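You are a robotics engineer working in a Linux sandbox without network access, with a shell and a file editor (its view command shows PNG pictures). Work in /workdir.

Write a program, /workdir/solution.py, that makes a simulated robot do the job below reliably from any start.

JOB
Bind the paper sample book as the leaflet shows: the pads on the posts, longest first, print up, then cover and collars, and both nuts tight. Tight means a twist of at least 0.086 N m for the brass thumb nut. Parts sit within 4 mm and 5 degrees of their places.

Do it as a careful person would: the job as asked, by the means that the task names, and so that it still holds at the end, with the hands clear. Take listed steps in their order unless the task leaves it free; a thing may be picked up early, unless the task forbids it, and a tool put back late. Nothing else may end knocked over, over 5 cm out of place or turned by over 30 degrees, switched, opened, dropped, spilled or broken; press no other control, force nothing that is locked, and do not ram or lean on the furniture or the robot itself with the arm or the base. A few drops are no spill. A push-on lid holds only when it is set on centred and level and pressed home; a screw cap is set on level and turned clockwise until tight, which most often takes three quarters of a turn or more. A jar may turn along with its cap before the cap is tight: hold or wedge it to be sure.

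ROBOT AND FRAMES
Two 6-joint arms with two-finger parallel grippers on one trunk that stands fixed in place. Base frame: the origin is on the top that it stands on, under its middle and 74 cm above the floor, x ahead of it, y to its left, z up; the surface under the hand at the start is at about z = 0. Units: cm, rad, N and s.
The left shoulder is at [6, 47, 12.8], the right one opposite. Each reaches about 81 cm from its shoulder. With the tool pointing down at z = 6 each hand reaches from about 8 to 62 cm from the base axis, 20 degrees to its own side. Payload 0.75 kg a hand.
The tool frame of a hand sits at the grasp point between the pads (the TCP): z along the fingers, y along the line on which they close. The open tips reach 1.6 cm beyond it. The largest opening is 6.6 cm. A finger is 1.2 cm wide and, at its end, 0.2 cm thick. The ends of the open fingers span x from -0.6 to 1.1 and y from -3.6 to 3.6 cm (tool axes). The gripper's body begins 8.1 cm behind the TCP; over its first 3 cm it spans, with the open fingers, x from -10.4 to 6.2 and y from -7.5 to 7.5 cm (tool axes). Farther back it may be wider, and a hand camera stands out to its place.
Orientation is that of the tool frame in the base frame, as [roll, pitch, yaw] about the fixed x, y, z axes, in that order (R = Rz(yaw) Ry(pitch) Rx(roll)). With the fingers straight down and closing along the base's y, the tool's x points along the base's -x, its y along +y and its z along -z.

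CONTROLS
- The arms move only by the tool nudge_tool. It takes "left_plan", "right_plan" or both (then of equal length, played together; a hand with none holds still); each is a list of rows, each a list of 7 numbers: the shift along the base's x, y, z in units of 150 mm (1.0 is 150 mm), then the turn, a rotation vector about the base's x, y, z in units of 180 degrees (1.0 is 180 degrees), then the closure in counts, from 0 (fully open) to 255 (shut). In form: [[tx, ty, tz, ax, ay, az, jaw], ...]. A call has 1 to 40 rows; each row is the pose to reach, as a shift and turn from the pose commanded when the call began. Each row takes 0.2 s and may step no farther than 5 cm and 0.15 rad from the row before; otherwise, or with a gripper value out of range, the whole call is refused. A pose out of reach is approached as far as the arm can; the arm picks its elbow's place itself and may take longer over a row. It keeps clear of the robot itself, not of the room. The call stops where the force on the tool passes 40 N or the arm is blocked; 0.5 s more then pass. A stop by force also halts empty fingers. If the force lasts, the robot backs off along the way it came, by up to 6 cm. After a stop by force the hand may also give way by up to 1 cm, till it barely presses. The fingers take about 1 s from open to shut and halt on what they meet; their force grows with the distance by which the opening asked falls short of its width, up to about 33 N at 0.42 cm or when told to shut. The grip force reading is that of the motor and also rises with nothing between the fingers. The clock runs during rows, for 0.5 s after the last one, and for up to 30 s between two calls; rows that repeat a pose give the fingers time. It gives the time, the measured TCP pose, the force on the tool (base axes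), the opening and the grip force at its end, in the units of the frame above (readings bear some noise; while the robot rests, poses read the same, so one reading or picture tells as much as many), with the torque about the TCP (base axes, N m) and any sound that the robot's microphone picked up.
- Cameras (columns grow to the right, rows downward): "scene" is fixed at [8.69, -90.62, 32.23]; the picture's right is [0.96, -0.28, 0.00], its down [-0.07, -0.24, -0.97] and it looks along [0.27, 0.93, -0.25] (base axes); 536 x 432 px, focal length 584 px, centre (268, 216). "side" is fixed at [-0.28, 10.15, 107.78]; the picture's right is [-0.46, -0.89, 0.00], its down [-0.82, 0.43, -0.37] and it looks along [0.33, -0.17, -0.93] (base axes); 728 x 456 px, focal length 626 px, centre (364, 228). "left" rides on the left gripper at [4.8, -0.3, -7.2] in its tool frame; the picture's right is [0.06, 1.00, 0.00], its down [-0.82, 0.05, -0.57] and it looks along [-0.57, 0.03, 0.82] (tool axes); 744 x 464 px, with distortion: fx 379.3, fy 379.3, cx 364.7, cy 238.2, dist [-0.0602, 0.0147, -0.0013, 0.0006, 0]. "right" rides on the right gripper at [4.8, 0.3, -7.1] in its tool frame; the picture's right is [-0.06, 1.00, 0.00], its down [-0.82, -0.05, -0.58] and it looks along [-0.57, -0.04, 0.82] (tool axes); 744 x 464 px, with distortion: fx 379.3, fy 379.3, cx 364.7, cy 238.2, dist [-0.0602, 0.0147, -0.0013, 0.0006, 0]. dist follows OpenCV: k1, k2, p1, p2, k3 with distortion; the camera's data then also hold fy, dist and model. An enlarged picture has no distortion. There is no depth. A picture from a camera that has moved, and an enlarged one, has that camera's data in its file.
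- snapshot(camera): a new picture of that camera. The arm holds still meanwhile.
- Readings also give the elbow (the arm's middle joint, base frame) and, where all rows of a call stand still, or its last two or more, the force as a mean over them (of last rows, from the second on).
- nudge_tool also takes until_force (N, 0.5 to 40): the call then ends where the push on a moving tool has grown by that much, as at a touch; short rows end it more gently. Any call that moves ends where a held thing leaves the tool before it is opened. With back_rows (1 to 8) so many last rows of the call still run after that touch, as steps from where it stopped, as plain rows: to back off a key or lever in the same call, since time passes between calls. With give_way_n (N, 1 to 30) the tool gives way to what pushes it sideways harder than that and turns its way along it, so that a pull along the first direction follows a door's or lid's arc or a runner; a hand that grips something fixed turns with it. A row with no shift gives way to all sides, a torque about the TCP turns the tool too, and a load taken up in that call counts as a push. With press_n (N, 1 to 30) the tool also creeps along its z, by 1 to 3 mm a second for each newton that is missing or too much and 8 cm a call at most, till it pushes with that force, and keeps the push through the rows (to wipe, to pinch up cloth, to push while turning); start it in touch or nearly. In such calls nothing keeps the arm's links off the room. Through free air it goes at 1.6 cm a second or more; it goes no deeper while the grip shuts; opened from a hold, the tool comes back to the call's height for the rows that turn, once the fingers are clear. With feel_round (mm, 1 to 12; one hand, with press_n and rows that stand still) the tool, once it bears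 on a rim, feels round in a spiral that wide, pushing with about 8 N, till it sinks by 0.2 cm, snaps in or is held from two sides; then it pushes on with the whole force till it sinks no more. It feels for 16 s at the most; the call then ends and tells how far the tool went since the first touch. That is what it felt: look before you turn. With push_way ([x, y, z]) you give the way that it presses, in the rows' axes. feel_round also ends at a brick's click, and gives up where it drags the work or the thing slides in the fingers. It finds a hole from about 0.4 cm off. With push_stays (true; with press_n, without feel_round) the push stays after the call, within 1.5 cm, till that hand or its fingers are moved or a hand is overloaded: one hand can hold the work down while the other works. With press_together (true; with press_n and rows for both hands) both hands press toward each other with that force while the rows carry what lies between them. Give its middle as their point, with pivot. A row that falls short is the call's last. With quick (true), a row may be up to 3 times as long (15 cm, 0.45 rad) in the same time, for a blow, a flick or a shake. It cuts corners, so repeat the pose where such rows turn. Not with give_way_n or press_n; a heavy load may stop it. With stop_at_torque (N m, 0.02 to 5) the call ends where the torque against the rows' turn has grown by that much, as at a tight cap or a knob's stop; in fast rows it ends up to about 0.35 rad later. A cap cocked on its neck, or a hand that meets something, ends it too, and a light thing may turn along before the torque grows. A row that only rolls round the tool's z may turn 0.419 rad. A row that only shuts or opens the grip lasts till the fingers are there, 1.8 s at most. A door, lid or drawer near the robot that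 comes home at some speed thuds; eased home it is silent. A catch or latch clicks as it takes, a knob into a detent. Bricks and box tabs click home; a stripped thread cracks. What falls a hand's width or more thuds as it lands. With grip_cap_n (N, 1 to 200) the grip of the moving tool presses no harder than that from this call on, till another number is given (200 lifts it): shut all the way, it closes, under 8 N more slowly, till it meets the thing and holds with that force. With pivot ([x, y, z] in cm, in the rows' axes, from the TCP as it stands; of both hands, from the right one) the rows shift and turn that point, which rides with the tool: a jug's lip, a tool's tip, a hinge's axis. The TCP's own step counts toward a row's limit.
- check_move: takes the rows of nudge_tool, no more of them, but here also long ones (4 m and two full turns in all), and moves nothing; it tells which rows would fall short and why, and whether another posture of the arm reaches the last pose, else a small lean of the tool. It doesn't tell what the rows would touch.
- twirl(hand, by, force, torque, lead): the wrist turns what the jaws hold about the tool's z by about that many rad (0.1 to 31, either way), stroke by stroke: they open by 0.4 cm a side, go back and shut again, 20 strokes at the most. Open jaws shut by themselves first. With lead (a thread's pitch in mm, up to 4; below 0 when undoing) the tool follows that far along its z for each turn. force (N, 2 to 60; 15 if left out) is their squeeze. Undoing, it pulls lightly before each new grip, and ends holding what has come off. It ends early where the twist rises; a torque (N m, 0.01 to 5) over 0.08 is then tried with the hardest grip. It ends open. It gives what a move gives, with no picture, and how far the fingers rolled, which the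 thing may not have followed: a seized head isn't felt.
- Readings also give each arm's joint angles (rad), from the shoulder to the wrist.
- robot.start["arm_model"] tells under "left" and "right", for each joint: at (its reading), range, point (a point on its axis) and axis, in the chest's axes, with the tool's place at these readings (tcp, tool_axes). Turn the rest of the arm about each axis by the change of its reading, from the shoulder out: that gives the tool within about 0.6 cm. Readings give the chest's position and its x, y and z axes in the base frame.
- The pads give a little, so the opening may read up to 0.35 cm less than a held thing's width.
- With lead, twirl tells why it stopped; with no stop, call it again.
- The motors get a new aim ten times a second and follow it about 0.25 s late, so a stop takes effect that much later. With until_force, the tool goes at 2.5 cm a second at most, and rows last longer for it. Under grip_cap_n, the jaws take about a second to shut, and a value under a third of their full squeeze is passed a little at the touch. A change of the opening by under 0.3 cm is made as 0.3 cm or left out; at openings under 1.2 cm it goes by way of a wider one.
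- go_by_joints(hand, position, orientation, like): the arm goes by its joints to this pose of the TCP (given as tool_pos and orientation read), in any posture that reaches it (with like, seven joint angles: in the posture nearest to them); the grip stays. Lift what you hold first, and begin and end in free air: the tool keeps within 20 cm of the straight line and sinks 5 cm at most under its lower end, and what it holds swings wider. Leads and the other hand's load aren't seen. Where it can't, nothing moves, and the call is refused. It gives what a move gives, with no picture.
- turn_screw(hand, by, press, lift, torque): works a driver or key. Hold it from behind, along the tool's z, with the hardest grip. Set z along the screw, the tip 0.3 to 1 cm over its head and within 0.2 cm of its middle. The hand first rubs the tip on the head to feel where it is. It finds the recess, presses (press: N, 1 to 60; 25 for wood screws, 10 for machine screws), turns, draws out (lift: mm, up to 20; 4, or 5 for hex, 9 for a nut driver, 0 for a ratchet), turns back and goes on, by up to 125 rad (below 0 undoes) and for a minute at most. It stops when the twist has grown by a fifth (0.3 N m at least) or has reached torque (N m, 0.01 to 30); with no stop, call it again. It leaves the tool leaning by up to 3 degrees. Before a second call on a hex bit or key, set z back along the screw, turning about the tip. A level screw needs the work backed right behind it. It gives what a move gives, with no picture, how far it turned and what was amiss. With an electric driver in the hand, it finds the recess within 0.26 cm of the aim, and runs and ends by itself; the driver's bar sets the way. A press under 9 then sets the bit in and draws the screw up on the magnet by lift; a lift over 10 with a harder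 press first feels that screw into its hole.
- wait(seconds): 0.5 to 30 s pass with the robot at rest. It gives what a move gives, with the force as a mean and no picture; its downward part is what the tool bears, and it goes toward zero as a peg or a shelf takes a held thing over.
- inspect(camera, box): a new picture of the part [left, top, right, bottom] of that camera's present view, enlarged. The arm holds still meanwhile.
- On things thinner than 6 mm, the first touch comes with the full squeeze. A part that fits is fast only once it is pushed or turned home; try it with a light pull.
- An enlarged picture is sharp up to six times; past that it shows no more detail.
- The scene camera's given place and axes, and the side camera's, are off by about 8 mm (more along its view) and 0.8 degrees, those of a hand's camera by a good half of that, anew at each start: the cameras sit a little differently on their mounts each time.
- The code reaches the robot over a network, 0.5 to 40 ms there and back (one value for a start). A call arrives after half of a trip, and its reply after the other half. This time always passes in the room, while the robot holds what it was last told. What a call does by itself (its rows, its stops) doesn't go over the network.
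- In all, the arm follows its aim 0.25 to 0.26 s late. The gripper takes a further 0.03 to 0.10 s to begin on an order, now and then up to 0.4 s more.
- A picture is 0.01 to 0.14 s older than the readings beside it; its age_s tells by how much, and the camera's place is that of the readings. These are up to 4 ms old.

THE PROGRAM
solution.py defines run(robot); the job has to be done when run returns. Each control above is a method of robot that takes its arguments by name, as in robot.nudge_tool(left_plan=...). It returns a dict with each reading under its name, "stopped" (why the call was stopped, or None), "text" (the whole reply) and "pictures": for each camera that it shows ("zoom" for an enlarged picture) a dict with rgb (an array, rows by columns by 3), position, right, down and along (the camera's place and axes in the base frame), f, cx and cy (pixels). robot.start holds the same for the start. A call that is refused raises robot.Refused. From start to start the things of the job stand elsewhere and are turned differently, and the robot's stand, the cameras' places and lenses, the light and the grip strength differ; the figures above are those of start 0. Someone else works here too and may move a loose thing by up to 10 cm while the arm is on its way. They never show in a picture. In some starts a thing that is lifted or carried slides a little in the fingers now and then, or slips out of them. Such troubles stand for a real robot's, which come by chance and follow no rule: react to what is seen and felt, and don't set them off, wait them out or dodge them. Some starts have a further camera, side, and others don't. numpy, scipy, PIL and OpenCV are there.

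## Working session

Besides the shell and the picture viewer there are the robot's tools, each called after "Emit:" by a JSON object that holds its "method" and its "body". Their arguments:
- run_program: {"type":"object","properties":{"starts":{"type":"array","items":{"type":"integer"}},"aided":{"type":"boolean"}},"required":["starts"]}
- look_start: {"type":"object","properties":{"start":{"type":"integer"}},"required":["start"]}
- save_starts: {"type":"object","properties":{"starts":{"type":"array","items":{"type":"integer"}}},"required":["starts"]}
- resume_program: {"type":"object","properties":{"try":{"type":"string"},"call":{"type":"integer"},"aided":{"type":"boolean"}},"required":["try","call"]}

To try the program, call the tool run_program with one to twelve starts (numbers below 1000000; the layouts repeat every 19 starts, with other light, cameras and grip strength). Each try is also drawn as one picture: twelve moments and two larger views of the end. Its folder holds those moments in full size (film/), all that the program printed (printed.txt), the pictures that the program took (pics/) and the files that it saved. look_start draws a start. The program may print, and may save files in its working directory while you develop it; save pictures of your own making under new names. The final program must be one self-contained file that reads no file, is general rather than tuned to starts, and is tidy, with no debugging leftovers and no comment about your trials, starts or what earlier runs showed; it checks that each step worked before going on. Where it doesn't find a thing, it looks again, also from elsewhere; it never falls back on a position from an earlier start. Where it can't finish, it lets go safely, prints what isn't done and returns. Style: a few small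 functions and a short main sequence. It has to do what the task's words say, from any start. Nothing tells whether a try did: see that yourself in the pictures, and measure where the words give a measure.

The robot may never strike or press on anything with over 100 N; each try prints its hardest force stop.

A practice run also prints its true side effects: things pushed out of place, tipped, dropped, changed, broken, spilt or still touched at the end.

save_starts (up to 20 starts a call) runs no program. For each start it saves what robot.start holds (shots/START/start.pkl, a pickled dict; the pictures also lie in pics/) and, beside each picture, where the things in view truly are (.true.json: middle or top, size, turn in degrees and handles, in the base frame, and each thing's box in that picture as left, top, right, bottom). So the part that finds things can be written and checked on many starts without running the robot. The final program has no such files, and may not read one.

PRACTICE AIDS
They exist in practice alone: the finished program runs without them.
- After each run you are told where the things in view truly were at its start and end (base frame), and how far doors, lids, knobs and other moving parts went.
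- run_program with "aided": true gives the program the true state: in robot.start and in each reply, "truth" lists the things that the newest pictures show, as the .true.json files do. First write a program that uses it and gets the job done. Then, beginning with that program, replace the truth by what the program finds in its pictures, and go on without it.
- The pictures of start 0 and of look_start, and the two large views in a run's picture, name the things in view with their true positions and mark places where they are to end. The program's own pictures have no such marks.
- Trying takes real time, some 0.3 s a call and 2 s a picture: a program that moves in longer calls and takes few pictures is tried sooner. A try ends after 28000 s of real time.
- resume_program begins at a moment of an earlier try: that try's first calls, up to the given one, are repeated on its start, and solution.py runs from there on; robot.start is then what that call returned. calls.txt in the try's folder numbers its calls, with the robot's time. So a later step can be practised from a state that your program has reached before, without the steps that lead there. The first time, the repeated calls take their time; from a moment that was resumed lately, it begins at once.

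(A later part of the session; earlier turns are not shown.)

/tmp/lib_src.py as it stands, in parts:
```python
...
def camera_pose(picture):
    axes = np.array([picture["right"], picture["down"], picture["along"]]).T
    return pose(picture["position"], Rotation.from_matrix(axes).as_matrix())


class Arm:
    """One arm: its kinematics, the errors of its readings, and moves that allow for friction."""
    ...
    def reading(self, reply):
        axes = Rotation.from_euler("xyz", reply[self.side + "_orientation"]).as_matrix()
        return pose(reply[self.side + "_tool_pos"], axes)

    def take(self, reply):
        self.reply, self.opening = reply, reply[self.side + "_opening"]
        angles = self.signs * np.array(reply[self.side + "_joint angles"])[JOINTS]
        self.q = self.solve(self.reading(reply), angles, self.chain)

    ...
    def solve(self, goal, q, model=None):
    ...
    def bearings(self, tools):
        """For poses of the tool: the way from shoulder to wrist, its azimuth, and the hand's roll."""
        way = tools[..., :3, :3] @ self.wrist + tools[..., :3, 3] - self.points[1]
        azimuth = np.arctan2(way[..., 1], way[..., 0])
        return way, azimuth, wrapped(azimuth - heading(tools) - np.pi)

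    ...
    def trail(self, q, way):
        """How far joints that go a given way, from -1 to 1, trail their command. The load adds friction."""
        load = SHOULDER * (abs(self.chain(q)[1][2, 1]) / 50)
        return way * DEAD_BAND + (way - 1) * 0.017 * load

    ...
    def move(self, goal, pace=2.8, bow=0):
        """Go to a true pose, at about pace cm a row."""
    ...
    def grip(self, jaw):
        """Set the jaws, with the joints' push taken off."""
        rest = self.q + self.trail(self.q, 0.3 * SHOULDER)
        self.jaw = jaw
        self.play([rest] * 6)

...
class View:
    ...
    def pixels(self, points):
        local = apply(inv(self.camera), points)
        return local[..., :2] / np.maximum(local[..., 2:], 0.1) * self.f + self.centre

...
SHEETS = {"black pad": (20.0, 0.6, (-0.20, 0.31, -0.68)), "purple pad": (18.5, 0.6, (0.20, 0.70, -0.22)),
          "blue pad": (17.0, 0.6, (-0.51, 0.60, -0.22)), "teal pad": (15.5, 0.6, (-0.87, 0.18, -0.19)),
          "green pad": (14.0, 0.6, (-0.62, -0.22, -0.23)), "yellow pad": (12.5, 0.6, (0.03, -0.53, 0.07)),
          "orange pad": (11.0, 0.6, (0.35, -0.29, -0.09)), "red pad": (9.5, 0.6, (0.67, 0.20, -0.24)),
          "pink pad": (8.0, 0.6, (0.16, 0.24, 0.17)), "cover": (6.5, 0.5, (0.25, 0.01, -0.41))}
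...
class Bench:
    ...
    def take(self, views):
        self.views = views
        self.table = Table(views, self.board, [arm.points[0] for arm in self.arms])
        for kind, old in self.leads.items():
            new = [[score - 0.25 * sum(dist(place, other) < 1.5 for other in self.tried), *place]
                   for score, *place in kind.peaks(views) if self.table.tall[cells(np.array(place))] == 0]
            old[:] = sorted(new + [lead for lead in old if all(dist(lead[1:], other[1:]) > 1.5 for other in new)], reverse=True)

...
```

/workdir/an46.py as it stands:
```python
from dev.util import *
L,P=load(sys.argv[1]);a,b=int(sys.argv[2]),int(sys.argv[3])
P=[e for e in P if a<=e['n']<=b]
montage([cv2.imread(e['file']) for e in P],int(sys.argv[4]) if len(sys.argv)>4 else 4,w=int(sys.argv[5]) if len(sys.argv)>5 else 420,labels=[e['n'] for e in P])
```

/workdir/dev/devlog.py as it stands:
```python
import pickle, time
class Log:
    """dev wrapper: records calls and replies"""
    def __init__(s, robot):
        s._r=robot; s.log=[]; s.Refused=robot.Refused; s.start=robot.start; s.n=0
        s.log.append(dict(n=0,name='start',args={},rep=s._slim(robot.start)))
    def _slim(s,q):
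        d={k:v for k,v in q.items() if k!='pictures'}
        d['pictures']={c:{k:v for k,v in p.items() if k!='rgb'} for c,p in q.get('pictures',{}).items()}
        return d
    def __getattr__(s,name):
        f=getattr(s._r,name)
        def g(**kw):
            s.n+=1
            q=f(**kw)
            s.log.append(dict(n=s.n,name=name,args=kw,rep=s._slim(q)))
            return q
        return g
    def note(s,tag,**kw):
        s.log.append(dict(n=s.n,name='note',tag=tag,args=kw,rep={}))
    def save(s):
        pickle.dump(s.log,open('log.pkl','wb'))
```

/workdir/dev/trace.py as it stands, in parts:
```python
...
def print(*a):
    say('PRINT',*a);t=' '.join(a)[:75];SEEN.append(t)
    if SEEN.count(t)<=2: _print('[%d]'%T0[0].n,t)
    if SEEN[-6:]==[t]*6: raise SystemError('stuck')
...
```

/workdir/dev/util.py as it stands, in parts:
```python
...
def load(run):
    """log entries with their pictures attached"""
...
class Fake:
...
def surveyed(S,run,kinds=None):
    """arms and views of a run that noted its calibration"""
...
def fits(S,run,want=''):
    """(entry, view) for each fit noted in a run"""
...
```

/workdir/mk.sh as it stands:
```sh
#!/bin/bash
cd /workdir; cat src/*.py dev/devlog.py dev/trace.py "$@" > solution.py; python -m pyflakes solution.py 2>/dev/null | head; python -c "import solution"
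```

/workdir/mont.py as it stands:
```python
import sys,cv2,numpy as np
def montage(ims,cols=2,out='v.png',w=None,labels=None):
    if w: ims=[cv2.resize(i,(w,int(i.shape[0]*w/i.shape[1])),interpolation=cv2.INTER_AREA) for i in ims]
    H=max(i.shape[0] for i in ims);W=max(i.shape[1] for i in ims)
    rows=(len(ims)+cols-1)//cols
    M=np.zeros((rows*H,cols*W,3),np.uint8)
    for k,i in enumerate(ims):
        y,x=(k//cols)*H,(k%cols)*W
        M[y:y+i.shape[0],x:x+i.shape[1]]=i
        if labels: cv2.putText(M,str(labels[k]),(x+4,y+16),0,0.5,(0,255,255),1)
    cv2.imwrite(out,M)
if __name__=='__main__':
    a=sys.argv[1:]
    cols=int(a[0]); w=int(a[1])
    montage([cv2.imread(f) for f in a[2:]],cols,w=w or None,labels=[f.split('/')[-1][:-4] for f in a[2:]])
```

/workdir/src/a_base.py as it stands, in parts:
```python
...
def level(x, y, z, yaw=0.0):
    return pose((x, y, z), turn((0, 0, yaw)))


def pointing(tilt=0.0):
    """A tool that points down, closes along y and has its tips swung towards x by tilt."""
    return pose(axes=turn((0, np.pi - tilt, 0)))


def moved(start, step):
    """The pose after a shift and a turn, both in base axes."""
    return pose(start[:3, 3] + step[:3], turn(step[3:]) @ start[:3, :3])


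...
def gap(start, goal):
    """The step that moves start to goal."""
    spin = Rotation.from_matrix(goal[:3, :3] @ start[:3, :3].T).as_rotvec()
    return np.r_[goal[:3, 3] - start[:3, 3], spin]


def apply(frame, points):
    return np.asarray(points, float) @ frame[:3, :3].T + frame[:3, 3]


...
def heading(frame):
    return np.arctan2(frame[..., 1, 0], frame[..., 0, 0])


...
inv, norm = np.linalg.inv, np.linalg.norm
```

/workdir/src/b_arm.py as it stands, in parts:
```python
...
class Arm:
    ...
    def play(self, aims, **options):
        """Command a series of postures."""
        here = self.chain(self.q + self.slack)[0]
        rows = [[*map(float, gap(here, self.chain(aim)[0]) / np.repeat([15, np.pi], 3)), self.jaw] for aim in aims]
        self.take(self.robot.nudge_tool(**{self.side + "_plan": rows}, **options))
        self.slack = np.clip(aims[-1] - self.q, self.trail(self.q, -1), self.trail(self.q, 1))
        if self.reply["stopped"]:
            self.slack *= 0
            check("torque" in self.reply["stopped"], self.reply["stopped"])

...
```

```bash
cd /workdir && cat > an50.py <<'E'
from dev.util import *
S=lib();run,side,a,b=sys.argv[1],sys.argv[2],int(sys.argv[3]),int(sys.argv[4])
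L,P=load(run);arm=S.Arm(Fake(L),side)
cmd=arm.reading(L[0]['rep'])
for e in L[1:]:
    if e['name']!='nudge_tool': continue
    p=e['args'].get(side+'_plan')
    arm.take(e['rep'])
    if p is None: continue
    cmd=S.moved(cmd,np.array(p[-1][:6])*np.repeat([15,np.pi],3))
    txt=e['rep']['text']
    if e['rep']['stopped']: cmd=arm.reading(e['rep'])
    qc=arm.solve(cmd,arm.q,arm.chain)
    odd=[l for l in txt.split('\n') if 'reach' in l or 'short' in l or 'command' in l]
    if a<=e['n']<=b: print(e['n'],S.gap(arm.reading(e['rep']),cmd)[:3].round(2),None if qc is None else (1e3*(qc-arm.q)).round(),'q',arm.q[1:3].round(3),'str %.2f'%S.norm(arm.bearings(cmd)[0]),'lo %.0f'%(1e3*arm.trail(arm.q,-1)[1]),[o[:150] for o in odd])
E
python an50.py runs/025_start76 right 425 475
```

```text
426 [ 0.14  0.24 -0.34] [-8. 16. -9.  3.  2. -5.] q [0.183 2.028] str 37.13 lo -28 []
428 [ 0.66  0.19 -0.13] [ -5.  18. -21.   2.  -2.  -7.] q [0.187 2.024] str 37.50 lo -28 []
429 [ 0.18  0.01 -0.5 ] [ -3.  23. -14.   6.   4.  -9.] q [0.215 2.052] str 36.64 lo -28 []
430 [ 0.4   0.14 -0.08] [ -4.  13. -16.   2.   4.  -5.] q [0.214 2.054] str 36.67 lo -28 []
431 [0.65 0.15 1.15] [ -3. -20. -18.   0.   6.  -3.] q [0.145 2.   ] str 38.00 lo -28 []
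433 [0.39 0.19 1.19] [ -7. -21. -16.   4.   4.  -8.] q [0.052 1.879] str 40.72 lo -28 []
434 [-0.09  0.34  0.21] [ -3.  23. -53.  -7.  25.  -1.] q [0.917 0.465] str 60.24 lo -43 []
436 [-0.1   0.21  1.34] [ -0. -20.  -8. -10.   0.  -0.] q [0.918 0.465] str 60.08 lo -43 []
437 [0.2  0.12 2.13] [  4. -14. -45.  -8.  27.   4.] q [0.905 0.571] str 59.77 lo -43 []
438 [ 0.22 -0.02  1.81] [  4. -18. -27.  -3.  16.   3.] q [0.91  0.525] str 59.91 lo -43 []
439 [0.13 0.08 1.05] [  3.  -4. -28.  -7.  14.   4.] q [0.896 0.537] str 59.85 lo -43 []
440 [0.19 0.07 1.18] [  3.  -0. -39.  -4.  24.   5.] q [0.891 0.576] str 59.72 lo -43 []
441 [0.27 0.11 1.17] [  5.   6. -51.  -7.  28.   6.] q [0.885 0.587] str 59.72 lo -43 []
442 [0.2  0.05 0.54] [  5.   9. -34.  -7.  19.   7.] q [0.883 0.571] str 59.72 lo -43 []
443 [0.14 0.08 0.61] [  3.   2. -24.  -5.  12.   3.] q [0.888 0.579] str 59.62 lo -43 []
444 [0.12 0.08 0.67] [  3.   2. -27.  -6.  15.   4.] q [0.888 0.582] str 59.62 lo -43 []
445 [ 0.07  0.02 -1.18] [  3.  42. -40.  -8.  25.   4.] q [0.882 0.593] str 59.63 lo -43 []
446 [ 0.05 -0.01 -1.68] [  3.  53. -46.  -7.  29.   4.] q [0.881 0.597] str 59.64 lo -43 []
447 [ 0.01 -0.05 -2.18] [  3.  54. -30.  -7.  17.   4.] q [0.89  0.578] str 59.66 lo -43 []
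448 [-0.01 -0.1  -2.36] [  3.  66. -46.  -7.  31.   4.] q [0.89  0.592] str 59.67 lo -43 []
450 [-0.06  0.22 -0.22] [  1.  43. -75. -13.  47.   2.] q [0.92  0.531] str 60.09 lo -42 []
451 [-0.06  0.31  1.58] [ -2. -15. -24.  -7.   7.   2.] q [0.925 0.463] str 60.15 lo -42 []
452 [0.03 0.23 2.47] [ -1. -33. -20.  -2.   5.   1.] q [0.92  0.499] str 59.99 lo -42 []
454 [-0.01  0.2   2.86] [ -1. -33. -35.  -3.  16.   1.] q [0.902 0.504] str 60.03 lo -42 []
455 [0.23 0.08 2.55] [  5. -33. -23.  -7.   6.   6.] q [0.883 0.536] str 59.84 lo -42 []
456 [0.32 0.07 2.53] [  4. -24. -41.  -2.  17.   6.] q [0.872 0.562] str 59.79 lo -42 []
458 [0.05 0.24 0.13] [  1.  18. -39.  -9.  17.   2.] q [0.899 0.496] str 60.09 lo -42 []
459 [ 0.27  0.03 -0.01] [  6.  14. -26.  -8.   9.   2.] q [0.921 0.518] str 59.94 lo -43 []
460 [ 0.27 -0.01  0.7 ] [  5.   4. -31.  -5.  16.   3.] q [0.932 0.513] str 59.98 lo -43 []
461 [0.22 0.03 0.74] [  5.  -0. -24.  -8.  10.   5.] q [0.938 0.478] str 60.09 lo -43 []
462 [0.19 0.16 1.08] [  3.   8. -51.  -6.  26.   2.] q [0.93  0.505] str 60.09 lo -43 []
463 [0.18 0.14 0.83] [  3.   8. -44.  -6.  21.   0.] q [0.93  0.483] str 60.15 lo -43 []
464 [0.16 0.08 0.35] [  3.   9. -29.  -5.  13.   2.] q [0.929 0.478] str 60.11 lo -43 []
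465 [0.21 0.12 1.07] [  3.  20. -75.  -5.  46.   1.] q [0.916 0.543] str 60.04 lo -43 []
466 [0.26 0.14 0.95] [  4.  21. -72.  -5.  38.   2.] q [0.921 0.506] str 60.17 lo -43 []
467 [0.21 0.16 0.99] [  3.  15. -63.  -5.  33.  -1.] q [0.926 0.497] str 60.17 lo -43 []
468 [0.12 0.13 0.54] [  2.  18. -53.  -5.  28.   1.] q [0.923 0.487] str 60.17 lo -43 []
469 [0.25 0.19 0.78] [  3.  14. -54.  -6.  25.   5.] q [0.924 0.511] str 60.08 lo -43 []
470 [0.21 0.1  0.27] [  2.  29. -65.  -1.  37.   4.] q [0.925 0.525] str 60.07 lo -43 []
472 [0.16 0.03 0.32] [  5. -26.  38.  -9. -32.  -5.] q [0.962 0.454] str 59.93 lo -43 []
473 [ 0.16  0.17 -0.07] [  4.  -9.  19. -11. -25.   4.] q [0.969 0.461] str 59.99 lo -43 []
474 [0.1  0.13 2.61] [  4. -64.  33. -12. -30.   0.] q [0.922 0.515] str 59.66 lo -42 []
475 [0.13 0.14 2.73] [  5. -66.  30. -12. -32.  -0.] q [0.901 0.501] str 59.75 lo -41 []
```

```bash
cd /workdir && python - <<'E'
from dev.util import *
S=lib()
L,arms,V,pl=surveyed(S,'runs/025_start68')
ims=[]
B=pl['board']
for v in V:
    if v.e['n'] in (8,10,12,14,109,123,435) or v.e['n'] in(464,):
        p=v.pixels(S.apply(B,[(-23,-6,0),(4,-6,0),(4,6,0),(-23,6,0)]));print(v.e['n'],v.e['cam'],p.round().tolist())
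E
cat shots/0/pics/*left.true.json 2>/dev/null | python -c "
import json,sys
d=json.load(sys.stdin)
for t in (d if isinstance(d,list) else d.get('things',d)): 
    if 'board' in str(t): print(t)"; R=runs/025_start68; python an46.py $R 1 14 3 600
```

```text
8 left [[153.0, 9.0], [175.0, 287.0], [287.0, 289.0], [282.0, 12.0]]
10 left [[131.0, 155.0], [150.0, 411.0], [262.0, 412.0], [255.0, 157.0]]
12 left [[-267.0, -322.0], [-114.0, 172.0], [44.0, 218.0], [15.0, -187.0]]
14 left [[283.0, 29.0], [441.0, 315.0], [568.0, 265.0], [453.0, -80.0]]
109 left [[-106.0, -2059.0], [161.0, 169.0], [558.0, 192.0], [1119.0, -1857.0]]
123 left [[-974.0, -7030.0], [256.0, 142.0], [471.0, 154.0], [2107.0, -5065.0]]
435 left [[-931.0, -6687.0], [257.0, 141.0], [472.0, 153.0], [2098.0, -5110.0]]
464 right [[90451.0, -147589.0], [60.0, -128.0], [459.0, 153.0], [3835.0, -2315.0]]
{'name': 'back board', 'centre': [31.3, 0.0, 4.4], 'size': [5.6, 20.8, 7.9], 'yaw': -90.0, 'tilt': 0, 'foot_top_z': [0.4, 8.3], 'box': [256, -9, 345, 196]}
```

View /workdir/v.png

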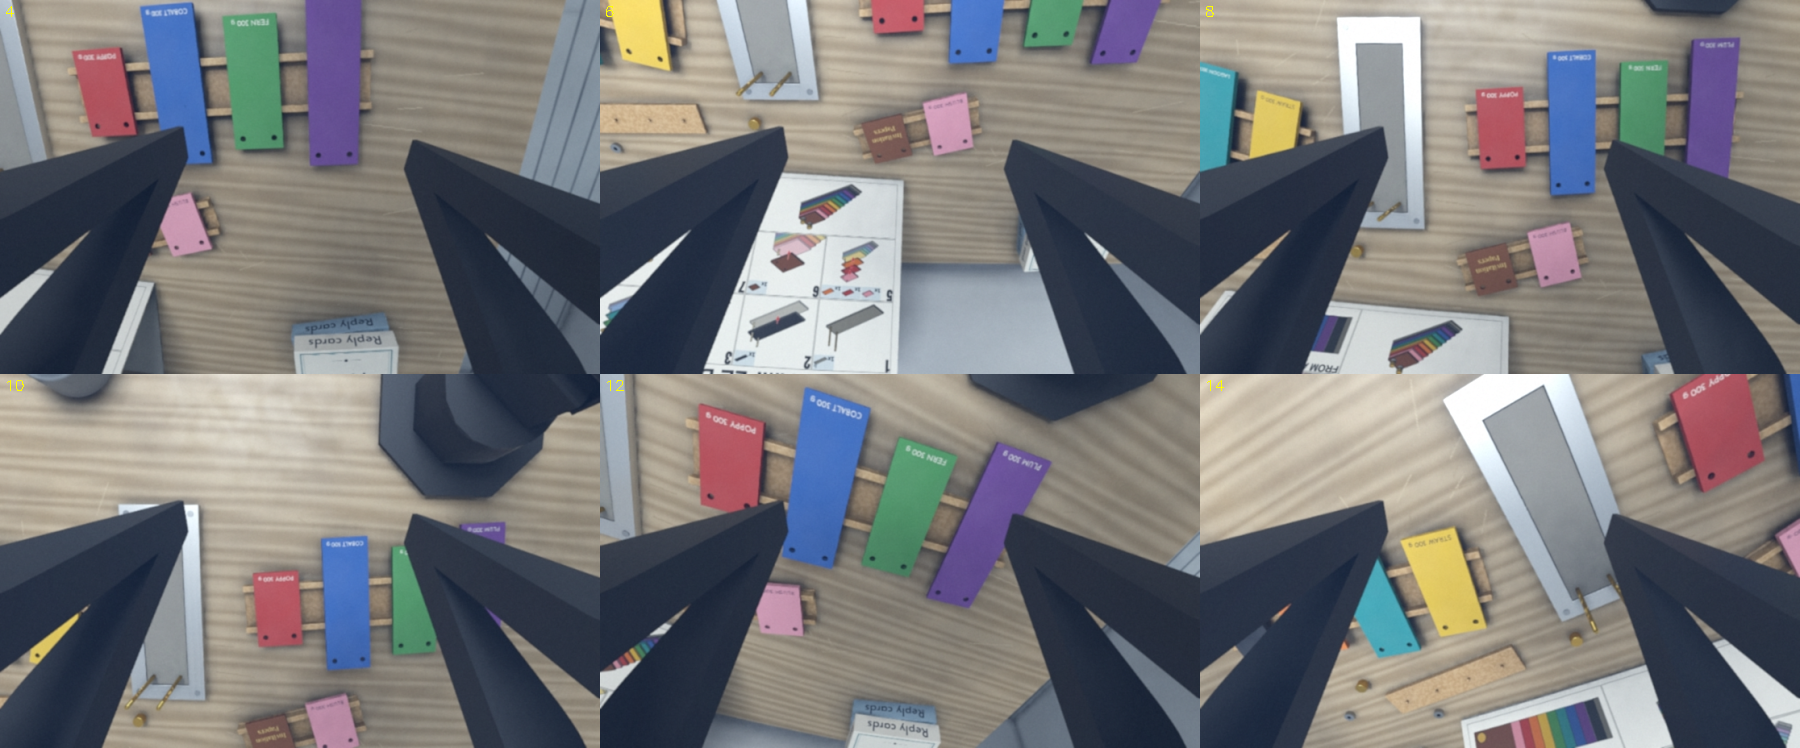

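```bash
cd /workdir && ls runs; ls runs/025_start66 | grep -vE "^d0|^state"; cat > an51.py <<'E'
from dev.util import *
S=lib()
for run in sorted(glob.glob('runs/02[45]_*')):
    F=pickle.load(open(run+'/fits.pkl','rb'));out={}
    for e in F:
        n=e['name']
        if n.endswith('_fit') and ('pad' in n or 'cover' in n):
            g,p=e['guess'][0],e['pose'][0]
            if 39.5<g[0,3]<41.5 and abs(g[1,3])<11 and abs(S.heading(g))<0.05:
                name=n[:-4];L=S.SHEETS[name][0];r=S.inv(g)@p
                out[name]=S.apply(r,[S.HOLE_END-L/2,0,0])[1]
    print(run[5:],' '.join('%5.2f'%v for v in out.values()))
E
python an51.py
```

```text
002_start1
004_start4
005_start4
006_start1
007_start20
008_start0
008_start2
009_start20
009_start22
009_start23
009_start25
009_start26
009_start27
009_start32
009_start33
009_start35
009_start37
010_start4
011_start38
011_start39
011_start40
011_start41
011_start42
011_start43
011_start44
011_start45
011_start46
011_start47
012_start40
013_start40
014_start40
015_start40
016_start40
017_start40
018_start40
019_start40
020_start40
021_start40
022_start40
023_start57
023_start58
023_start60
023_start61
024_start57
024_start58
024_start60
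024_start61
024_start62
024_start63
024_start64
024_start65
025_start59
025_start66
025_start67
025_start68
025_start69
025_start70
025_start71
025_start72
025_start73
025_start74
025_start75
025_start76
calls.txt
film
film.png
fits.pkl
log.pkl
moves.npy
pics
printed.txt
solution.py
trace.txt
024_start57 -0.32 -0.03  0.03  0.16 -0.14 -0.03  0.06 -0.05  0.01  0.07
024_start58  0.03  0.12 -0.20  0.09  0.13  0.18  0.06 -0.07  0.00  0.08
024_start60  0.03  0.13  0.08  0.06  0.24  0.00  0.03  0.08 -0.02  0.03
024_start61  0.03  0.08 -0.07 -0.08 -0.02  0.12  0.03  0.04  0.01  0.11
024_start62  0.04  0.05 -0.09 -0.05 -0.05 -0.02 -0.04  0.08  0.07  0.07
024_start63 -0.00  0.07  0.06  0.03 -0.17 -0.02  0.07 -0.01  0.01 -0.08
024_start64 -0.02 -0.01 -0.02  0.06 -0.12  0.06 -0.14  0.07 -0.03 -0.16
024_start65 -0.04 -0.09 -0.05 -0.13 -0.10 -0.12 -0.02 -0.02 -0.11
025_start59  0.04  0.08 -0.00  0.00 -0.07  0.10  0.09  0.07  0.03  0.08
025_start66  0.05  0.04 -0.29 -0.06 -0.08  0.09  0.09 -0.02 -0.01 -0.03
025_start67  0.01  0.14 -0.23 -0.03 -0.13 -0.04  0.15  0.04 -0.06  0.09
025_start68  0.02 -0.06  0.04 -0.01 -0.18  0.12  0.04 -0.19 -0.03  0.10
025_start69 -0.00  0.02  0.01  0.09  0.09  0.19  0.06  0.08 -0.03  0.05
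025_start70  0.02 -0.08  0.09  0.04 -0.07  0.04  0.08  0.00  0.03  0.01
025_start71 -0.18  0.12  0.12  0.09 -0.04 -0.06 -0.04 -0.04  0.11  0.17
025_start72 -0.31  0.07  0.04  0.18 -0.14 -0.08  0.16 -0.13  0.04  0.09
025_start73 -0.03  0.02 -0.16  0.02  0.04  0.02  0.09  0.02  0.11  0.08
025_start74 -0.05 -0.09 -0.08 -0.11 -0.12 -0.09 -0.07 -0.01  0.00  0.03
025_start75  0.04 -0.10 -0.12 -0.02 -0.09 -0.13 -0.10 -0.08  0.00  0.03
025_start76 -0.38  0.02 -0.20  0.21 -0.06  0.13  0.03  0.03  0.04 -0.11
```

```bash
cd /workdir && sed -i 's/out\[name\]=S.apply(r,\[S.HOLE_END-L\/2,0,0\])\[1\]/out[name]=np.degrees(S.heading(r))/' an51.py && python an51.py; head -c 600 runs/025_start66/printed.txt; grep -A4 "fit.*at \[4[01].* 6\.[789]" runs/025_start66/trace.txt | head -8;  grep -A4 "fit.*at \[4[01].* 6\.[789]" runs/025_start73/trace.txt | head -8
```

```text
024_start57  1.63 -0.06  0.00 -0.22  0.34  0.36 -0.04  0.90 -0.14 -0.36
024_start58  0.14 -0.62  1.14 -0.09 -0.22 -0.33 -0.41  0.76  0.57 -0.05
024_start60  0.29 -0.54 -0.62 -0.90 -0.90 -0.20  0.18 -0.23 -0.68 -0.15
024_start61  0.09 -0.12 -0.05  0.16  0.05  0.28  0.01  0.08  0.04 -0.35
024_start62  0.18 -0.31 -0.15 -0.04  0.38 -0.23  0.31  0.20  0.01  0.09
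024_start63  0.11 -0.27 -0.53 -0.09  0.49 -0.04 -0.05 -0.39  0.52  0.35
024_start64  0.02 -0.06  0.33 -0.13 -0.01 -0.83 -0.05 -0.80 -0.21  0.03
024_start65 -0.26  0.18 -0.06  0.65  0.96  0.59 -0.03  1.17 -0.03
025_start59  0.45 -0.49 -0.16  0.06  0.81 -0.11 -0.18  0.10 -0.12 -0.05
025_start66  0.44 -0.12  1.86  0.23  1.15 -0.02 -0.06  0.04 -0.01  0.11
025_start67  0.39 -0.11  1.27  0.09  1.04  0.17 -0.12  0.34  0.23 -1.02
025_start68  0.22 -0.11 -0.76  0.89  1.46  0.18  0.13  0.56  0.27 -2.04
025_start69  0.26 -0.71 -0.28 -0.52 -0.96 -0.18  0.20  0.01  0.35  0.02
025_start70  0.31  0.17 -1.29 -0.12 -0.02  0.45  0.19 -0.32 -0.17 -0.57
025_start71  0.81 -0.37 -0.48 -0.88 -0.20  0.08  0.01  0.00 -1.33 -1.35
025_start72  1.68 -0.06 -0.07 -1.04  0.48  0.42 -1.63 -0.33 -0.14 -0.15
025_start73 -0.10 -0.08  1.05  0.14 -0.40 -0.21 -0.31 -0.04 -0.30 -0.11
025_start74 -0.24  0.16  0.28  0.54  0.14  0.15 -0.06  0.65  0.26  0.19
025_start75 -0.70  0.26  0.30 -0.06  0.27  0.39  0.21  0.13  0.15 -0.22
025_start76  1.97  0.05  1.91 -0.74 -0.13 -1.03 -0.94  0.06 -0.07  1.36
[274] orange pad: it is not where it was seen
[306] orange pad: it is nowhere to be seen
[732] The book is bound.
[448]   fit ok 0.86 [-0.3 -0.2 -0.9] [0.1 0.3 0.1] at [40.21  9.95  6.85]
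[455]   press [ 0.4 -3.4 -0.9] [-0.1 -0.3  0. ] [-2.3, -1.3, 13.7]
[458]   settle True [ 0.2 -0.5 -0.1] [ 1.3 -0.2  0.1]
[459]   grip 255 5.53 [28.31  9.84  2.83]
[461] STATE 461
[396]   fit ok 0.85 [-0.8  0.7 -0.1] [-0.1 -0.  -0.1] at [40.62 10.54  6.93]
[404]   press [ 1.  -3.5 -0.9] [-0.4 -0.5  0.2] [1.7, -9.7, 16.9]
[406]   settle True [ 0.5  0.6 -0.5] [ 0.6 -0.1 -0.3]
[407]   grip 255 5.53 [28.71 10.35  2.78]
[409] STATE 409
```

```bash
cd /workdir && for s in 025_start76 025_start72 025_start66; do grep -E "PLAN|posts|settle|sink|press|held|fit" runs/$s/trace.txt | awk '/PLAN (black|blue).*True/{p=1;print;next} /PLAN/{p=0} p' | grep -A20 -E "PLAN|posts" | grep -vE "^--" | awk '/PLAN/{print;q=0} /posts/{q=1} q' | cut -c1-130; done
```

```text
[32] PLAN black pad right from [ 41.1 -36.4   2. ] 4.0 tilt 12.0 to [40.8 -0.1  1.6] 0.0 True
[45]   posts ok 0.88 [ 1.5 -0.2  1.1] [-0.  0.  0.] at [40.95 -0.13  1.11]
[45]   held ok 0.93 [ 0. -0.  0.] [ 0. -0. -0.] at [35.23 -0.4   9.99]
[49]   settle True [ 0.3 -0.1  0.7] [-0.7 -0.2  0.1]
[50]   sink [38.53 -0.25  9.08] [-7.0, -9.5, -1.5]
[51]   sink [38.52 -0.22  8.89] [0.3, 0.8, 2.3]
[52]   held ok 0.80 [-0.  0. -0.] [ 0.  -0.1  0. ] at [40.86 -0.26  8.18]
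[54]   press [-1.3 -0.9  3.8] [-0.2 -0.2  0.2] [-3.6, -0.2, 21.3]
[59]   fit ok 0.74 [-1.1 -0.8  0.4] [-0.4 -0.   2. ] at [40.85 -0.21  1.75]
[94] PLAN blue pad left from [38.5 24.5  2. ] -16.0 tilt 24.0 to [40.8 -0.1  2.8] 0.0 True
[109]   posts ok 0.91 [ 0.2  0.1 -0.2] [ 0. -0. -0.] at [40.95 -0.16  0.98]
[109]   held ok 0.92 [ 0.1 -0.   0. ] [ 0.1 -0.1  0. ] at [34.14 -0.07  9.99]
[113]   settle True [-0.2  0.2  0.7] [ 0.7  0.7 -0.1]
[114]   sink [38.55 -0.1   9.8 ] [-1.3, 2.4, 1.6]
[115]   sink [38.53 -0.08  9.16] [-3.2, 6.8, -0.7]
[116]   held ok 0.89 [ 0.1  0.  -0. ] [-0.1  0.1 -0. ] at [ 4.094e+01 -2.000e-02  8.160e+00]
[119]   press [ 0.2 -0.1  1.3] [-0.3  0.1  0. ] [-4.7, 7.4, 7.6]
[124]   fit ok 0.85 [-0.6  0.5  0.2] [ 0.  -0.5  1.9] at [40.89 -0.11  2.8 ]
[32] PLAN black pad right from [ 39.4 -43.2   2. ] -7.0 tilt 24.0 to [40.9  0.5  1.6] 1.0 True
[45]   posts ok 1.00 [ 0.8 -0.1  0.3] [-0.   0.   0.1] at [40.93  0.48  1.03]
[45]   held ok 0.77 [-0.3 -0.   0.2] [ 0.1 -0.5  0.3] at [34.25  0.29  9.61]
[48]   settle True [-0.3 -0.1 -0.9] [ 0.1  0.3 -0.2]
[49]   sink [38.67  0.42  9.6 ] [0.6, 2.1, 0.9]
[50]   sink [38.69  0.33  8.71] [-3.7, -3.8, -0.2]
[51]   held ok 0.76 [ 0.2 -0.1 -0.1] [-0.1  0.4 -0.4] at [40.88  0.29  7.42]
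[52]   press [-0.2 -1.1 -0.9] [-0.6  0.1  0. ] [-0.4, 3.0, 8.7]
[57]   fit ok 0.68 [-1.6 -0.5  2.4] [-0.7  0.7  1.7] at [40.77  0.43  1.87]
[87] PLAN blue pad left from [27.2 19.5  2. ] -19.0 tilt 12.0 to [40.9  0.5  2.8] 1.0 True
[101]   posts ok 0.94 [-0.2 -0.2 -0.1] [-0.   0.   0.1] at [40.94  0.47  1.06]
[101]   held ok 0.96 [-0.1  0.   0.1] [-0.1 -0.3 -0. ] at [35.98  0.25  9.72]
[113]   settle False [-0.2  0.3  1. ] [-0.1  0.3 -0. ]
[114]   sink [38.85  0.46 10.04] [-0.3, 0.1, 1.3]
[115]   sink [38.81  0.54  9.37] [-6.4, 10.7, -2.3]
[116]   held ok 0.96 [0. 0. 0.] [0.  0.2 0. ] at [40.85  0.62  8.2 ]
[117]   press [-0.5  0.4 -0.9] [0.6 0.  0. ] [1.5, -0.9, 2.0]
[122]   fit ok 0.86 [-1.1  0.3  0.1] [-0.5 -0.4 -0.1] at [40.83  0.5   2.87]
[49] PLAN black pad left from [15.  -3.   0.6] -60.0 tilt 0.0 to [40.1 10.   1.6] 0.0 True
[65]   posts ok 0.97 [ 1.9 -0.6  0.2] [-0.  0.  0.] at [40.31  9.95  1.02]
[65]   held ok 0.87 [-0.1 -0.   0.1] [-0.1 -0.5 -0. ] at [36.02  9.84 10.33]
[72]   settle True [-0.2 -0.  -0.5] [0.5 0.5 0.1]
[73]   sink [38.29  9.88  9.77] [-0.4, 0.7, 1.2]
[74]   sink [38.26  9.91  9.15] [-1.5, 2.2, 0.9]
[75]   held ok 0.80 [ 0.1  0.  -0.1] [0.  0.3 0.1] at [40.3   9.96  8.01]
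[76]   press [-0.1  0.9 -1.2] [ 0.1  0.1 -0.1] [1.3, -0.9, 7.7]
[81]   fit ok 0.72 [-1.8  1.1  1.4] [0.8 1.9 0.4] at [40.13 10.06  1.77]
[113] PLAN blue pad left from [32.5 31.1  2. ] 2.0 tilt 0.0 to [40.1 10.   2.8] 0.0 True
[127]   posts ok 0.97 [ 0.  -0.2 -0.3] [0. 0. 0.] at [40.27  9.95  1.04]
[127]   held ok 0.93 [ 0. -0.  0.] [-0.1 -0.2 -0.1] at [36.12 11.58  9.72]
[132]   settle True [-0.2 -0.1  0.1] [ 0.1 -0.2  0. ]
[133]   sink [38.11  9.9   9.27] [-2.4, 3.6, -0.3]
[134]   sink [38.13  9.97  8.41] [-1.3, 3.4, -0.1]
[135]   held ok 0.84 [ 0.1  0.  -0.1] [0.1 0.3 0.1] at [40.25 10.04  7.47]
[136]   press [-0.2  0.1 -0.1] [0.2 0.6 0.1] [1.9, -1.0, 11.0]
[141]   fit ok 0.84 [-0.4 -0.5 -0.6] [0.  0.3 1.9] at [40.24  9.9   2.77]
```

```bash
cd /workdir && cat > dev/t_shape.py <<'E'
def main(robot):
    arms=[Arm(robot,s) for s in ('left','right')]
    a=arms[1]
    for yaw in (0,-45,-90,-135,45):
        a.move(level(30,-45,22,np.radians(yaw-16))@pointing())
        a.move(level(24,-38,14,np.radians(yaw-16))@pointing())
        a.jaw=150 if yaw in (-45,-135) else 0
        a.grip(a.jaw)
        robot.inspect(camera='scene',box=[130,60,430,330])
E
./mk.sh dev/t_shape.py
```

```text
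(no output)
```

Emit:
{"method": "run_program", "body": {"starts": [0]}}

```text
start 0: the program ran to its end; ended at 39 s after 21 calls; force stops 0; side effects: none; picture: runs/026_start0/film.png
truly, at the start (base frame, cm): black sample pad middle [32.1, -36.9, 1.7], turned -86.0 degrees; purple sample pad middle [35.9, 43.2, 1.7], turned -106.0 degrees; blue sample pad middle [31.2, 26.6, 1.7], turned -106.0 degrees; teal sample pad middle [30.9, -19.7, 1.7], turned -86.0 degrees; green sample pad middle [33.5, 34.9, 1.7], turned -106.0 degrees; yellow sample pad middle [30.3, -11.2, 1.7], turned -86.0 degrees; orange sample pad middle [31.5, -28.3, 1.7], turned -86.0 degrees; red sample pad middle [28.8, 18.3, 1.7], turned -106.0 degrees; pink sample pad middle [46.6, 23.1, 1.7], turned -90.0 degrees; leather cover middle [46.6, 14.5, 1.7], turned -90.0 degrees; steel collar middle [46.6, -6.0, 0.3], turned -32.0 degrees; steel collar middle [15.8, -6.3, 0.3], turned -169.0 degrees; brass thumb nut middle [50.4, -6.5, 0.6], turned -52.0 degrees; brass thumb nut middle [41.1, -45.1, 0.6], turned -133.0 degrees; back board middle [31.3, 0.0, 4.4], turned -90.0 degrees; ribbed rest middle [46.6, 18.8, 0.7], turned -90.0 degrees
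truly, at the end (base frame, cm): black sample pad middle [32.1, -36.9, 1.7], turned -86.0 degrees; purple sample pad middle [35.9, 43.2, 1.7], turned -106.0 degrees; blue sample pad middle [31.2, 26.6, 1.7], turned -106.0 degrees; teal sample pad middle [30.9, -19.7, 1.7], turned -86.0 degrees; green sample pad middle [33.5, 34.9, 1.7], turned -106.0 degrees; yellow sample pad middle [30.3, -11.2, 1.7], turned -86.0 degrees; orange sample pad middle [31.5, -28.3, 1.7], turned -86.0 degrees; red sample pad middle [28.8, 18.3, 1.7], turned -106.0 degrees; pink sample pad middle [46.6, 23.1, 1.7], turned -90.0 degrees; leather cover middle [46.6, 14.5, 1.7], turned -90.0 degrees; steel collar middle [46.6, -6.0, 0.3], turned -32.0 degrees; steel collar middle [15.8, -6.3, 0.3], turned -169.0 degrees; brass thumb nut middle [50.4, -6.5, 0.6], turned -52.0 degrees; brass thumb nut middle [41.1, -45.1, 0.6], turned -133.0 degrees; ribbed rest middle [31.2, -24.0, 0.7], turned -86.0 degrees; back board middle [31.3, 0.0, 4.4], turned -90.0 degrees
```

```bash
cd /workdir && cat > an52.py <<'E'
from dev.util import *
S=lib();run='runs/026_start0';L,P=load(run);a=S.Arm(Fake(L),'right');ims=[]
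for e in P:
    a.take(e['read']);p=pic(e);cam=S.camera_pose(p);im=p['rgb'][...,::-1].copy()
    im=np.uint8(255*(im/255.)**0.55)
    def px(q):
        l=S.apply(S.inv(cam),S.apply(a.tool,q));return l[:,:2]/l[:,2:]*p['f']+(p['cx'],p['cy'])
    for z in (-8.1,-11.1):
        cv2.polylines(im,[np.int32(px([(-10.4,-7.5,z),(6.2,-7.5,z),(6.2,7.5,z),(-10.4,7.5,z)]))],True,(0,255,0) if z>-9 else (0,160,255),1)
    for q in px([(0,0,1.6),(4.8,0,-7.1)]): cv2.circle(im,tuple(np.int32(q)),3,(0,0,255),-1)
    ims.append(im)
print(im.shape);montage(ims,3)
E
python an52.py
```

```text
(432, 536, 3)
```

View /workdir/v.png

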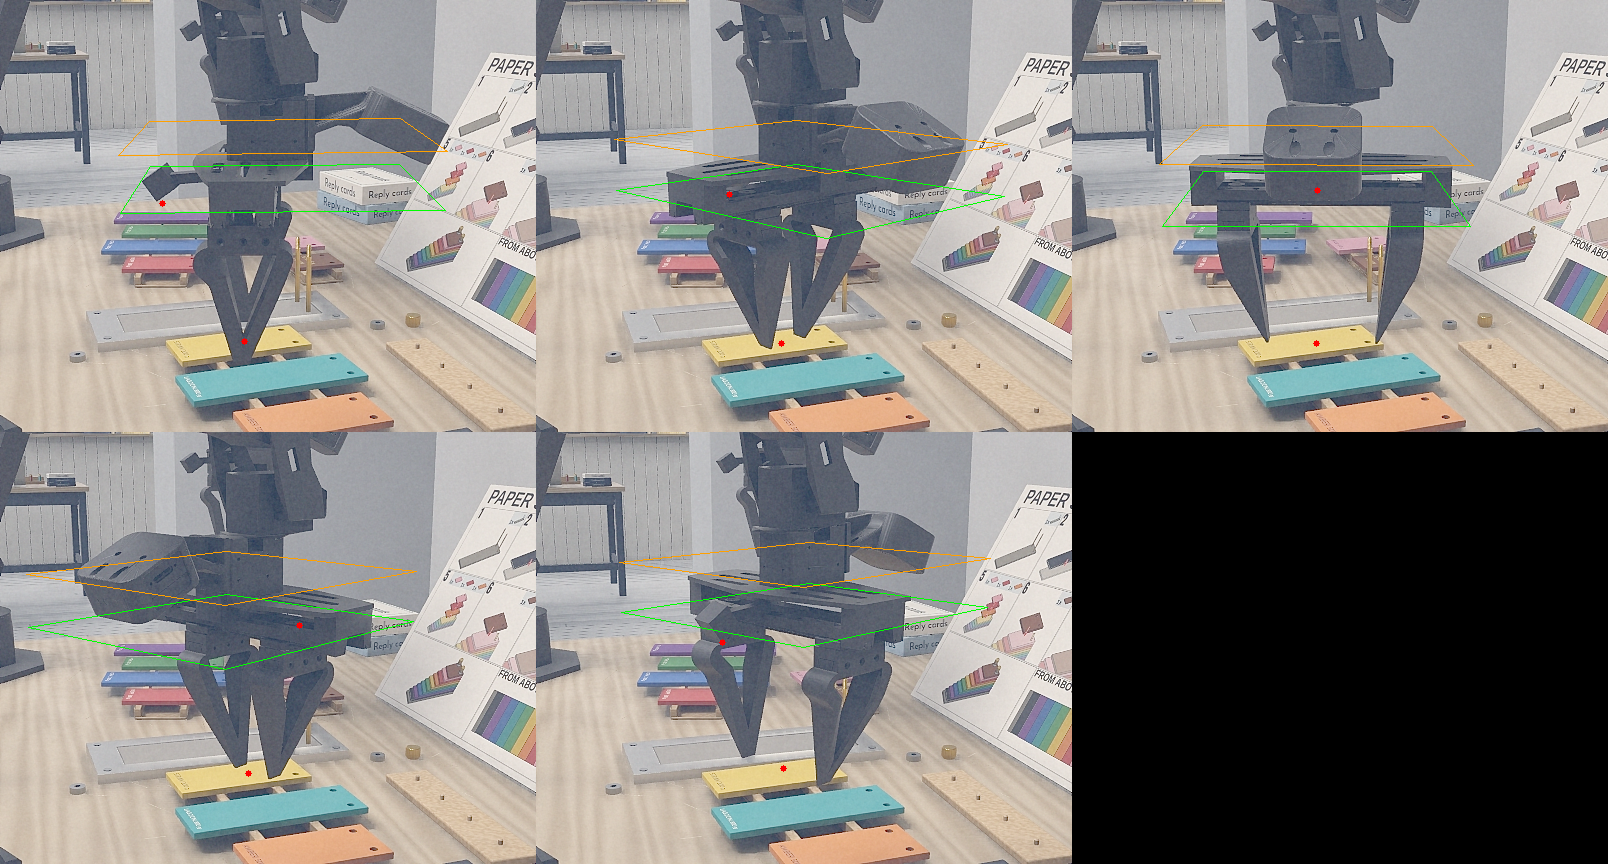

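```bash
cd /workdir && R=runs/025_start59; ls $R | grep -E "^d06[0-5]" | tr '\n' ' '; python mont.py 4 480 $R/d0600* $R/d0603* $R/d0607* $R/d0609* $R/d0615* $R/d0626* $R/d0628* $R/d0635* $R/d0646* $R/d0650* runs/025_start71/d0500* runs/025_start71/d0505*
```

```text
d0600_nut_examine1.jpg d0603_nut_examine1.jpg d0607_nut_examine1.jpg d0609_nut_fit.jpg d0615_nut_held.jpg d0626_nut_examine1.jpg d0628_nut_fit.jpg d0635_nut_held.jpg d0646_nut_examine1.jpg d0650_nut_examine1.jpg d0654_nut_examine1.jpg d0658_nut_examine1.jpg 
```

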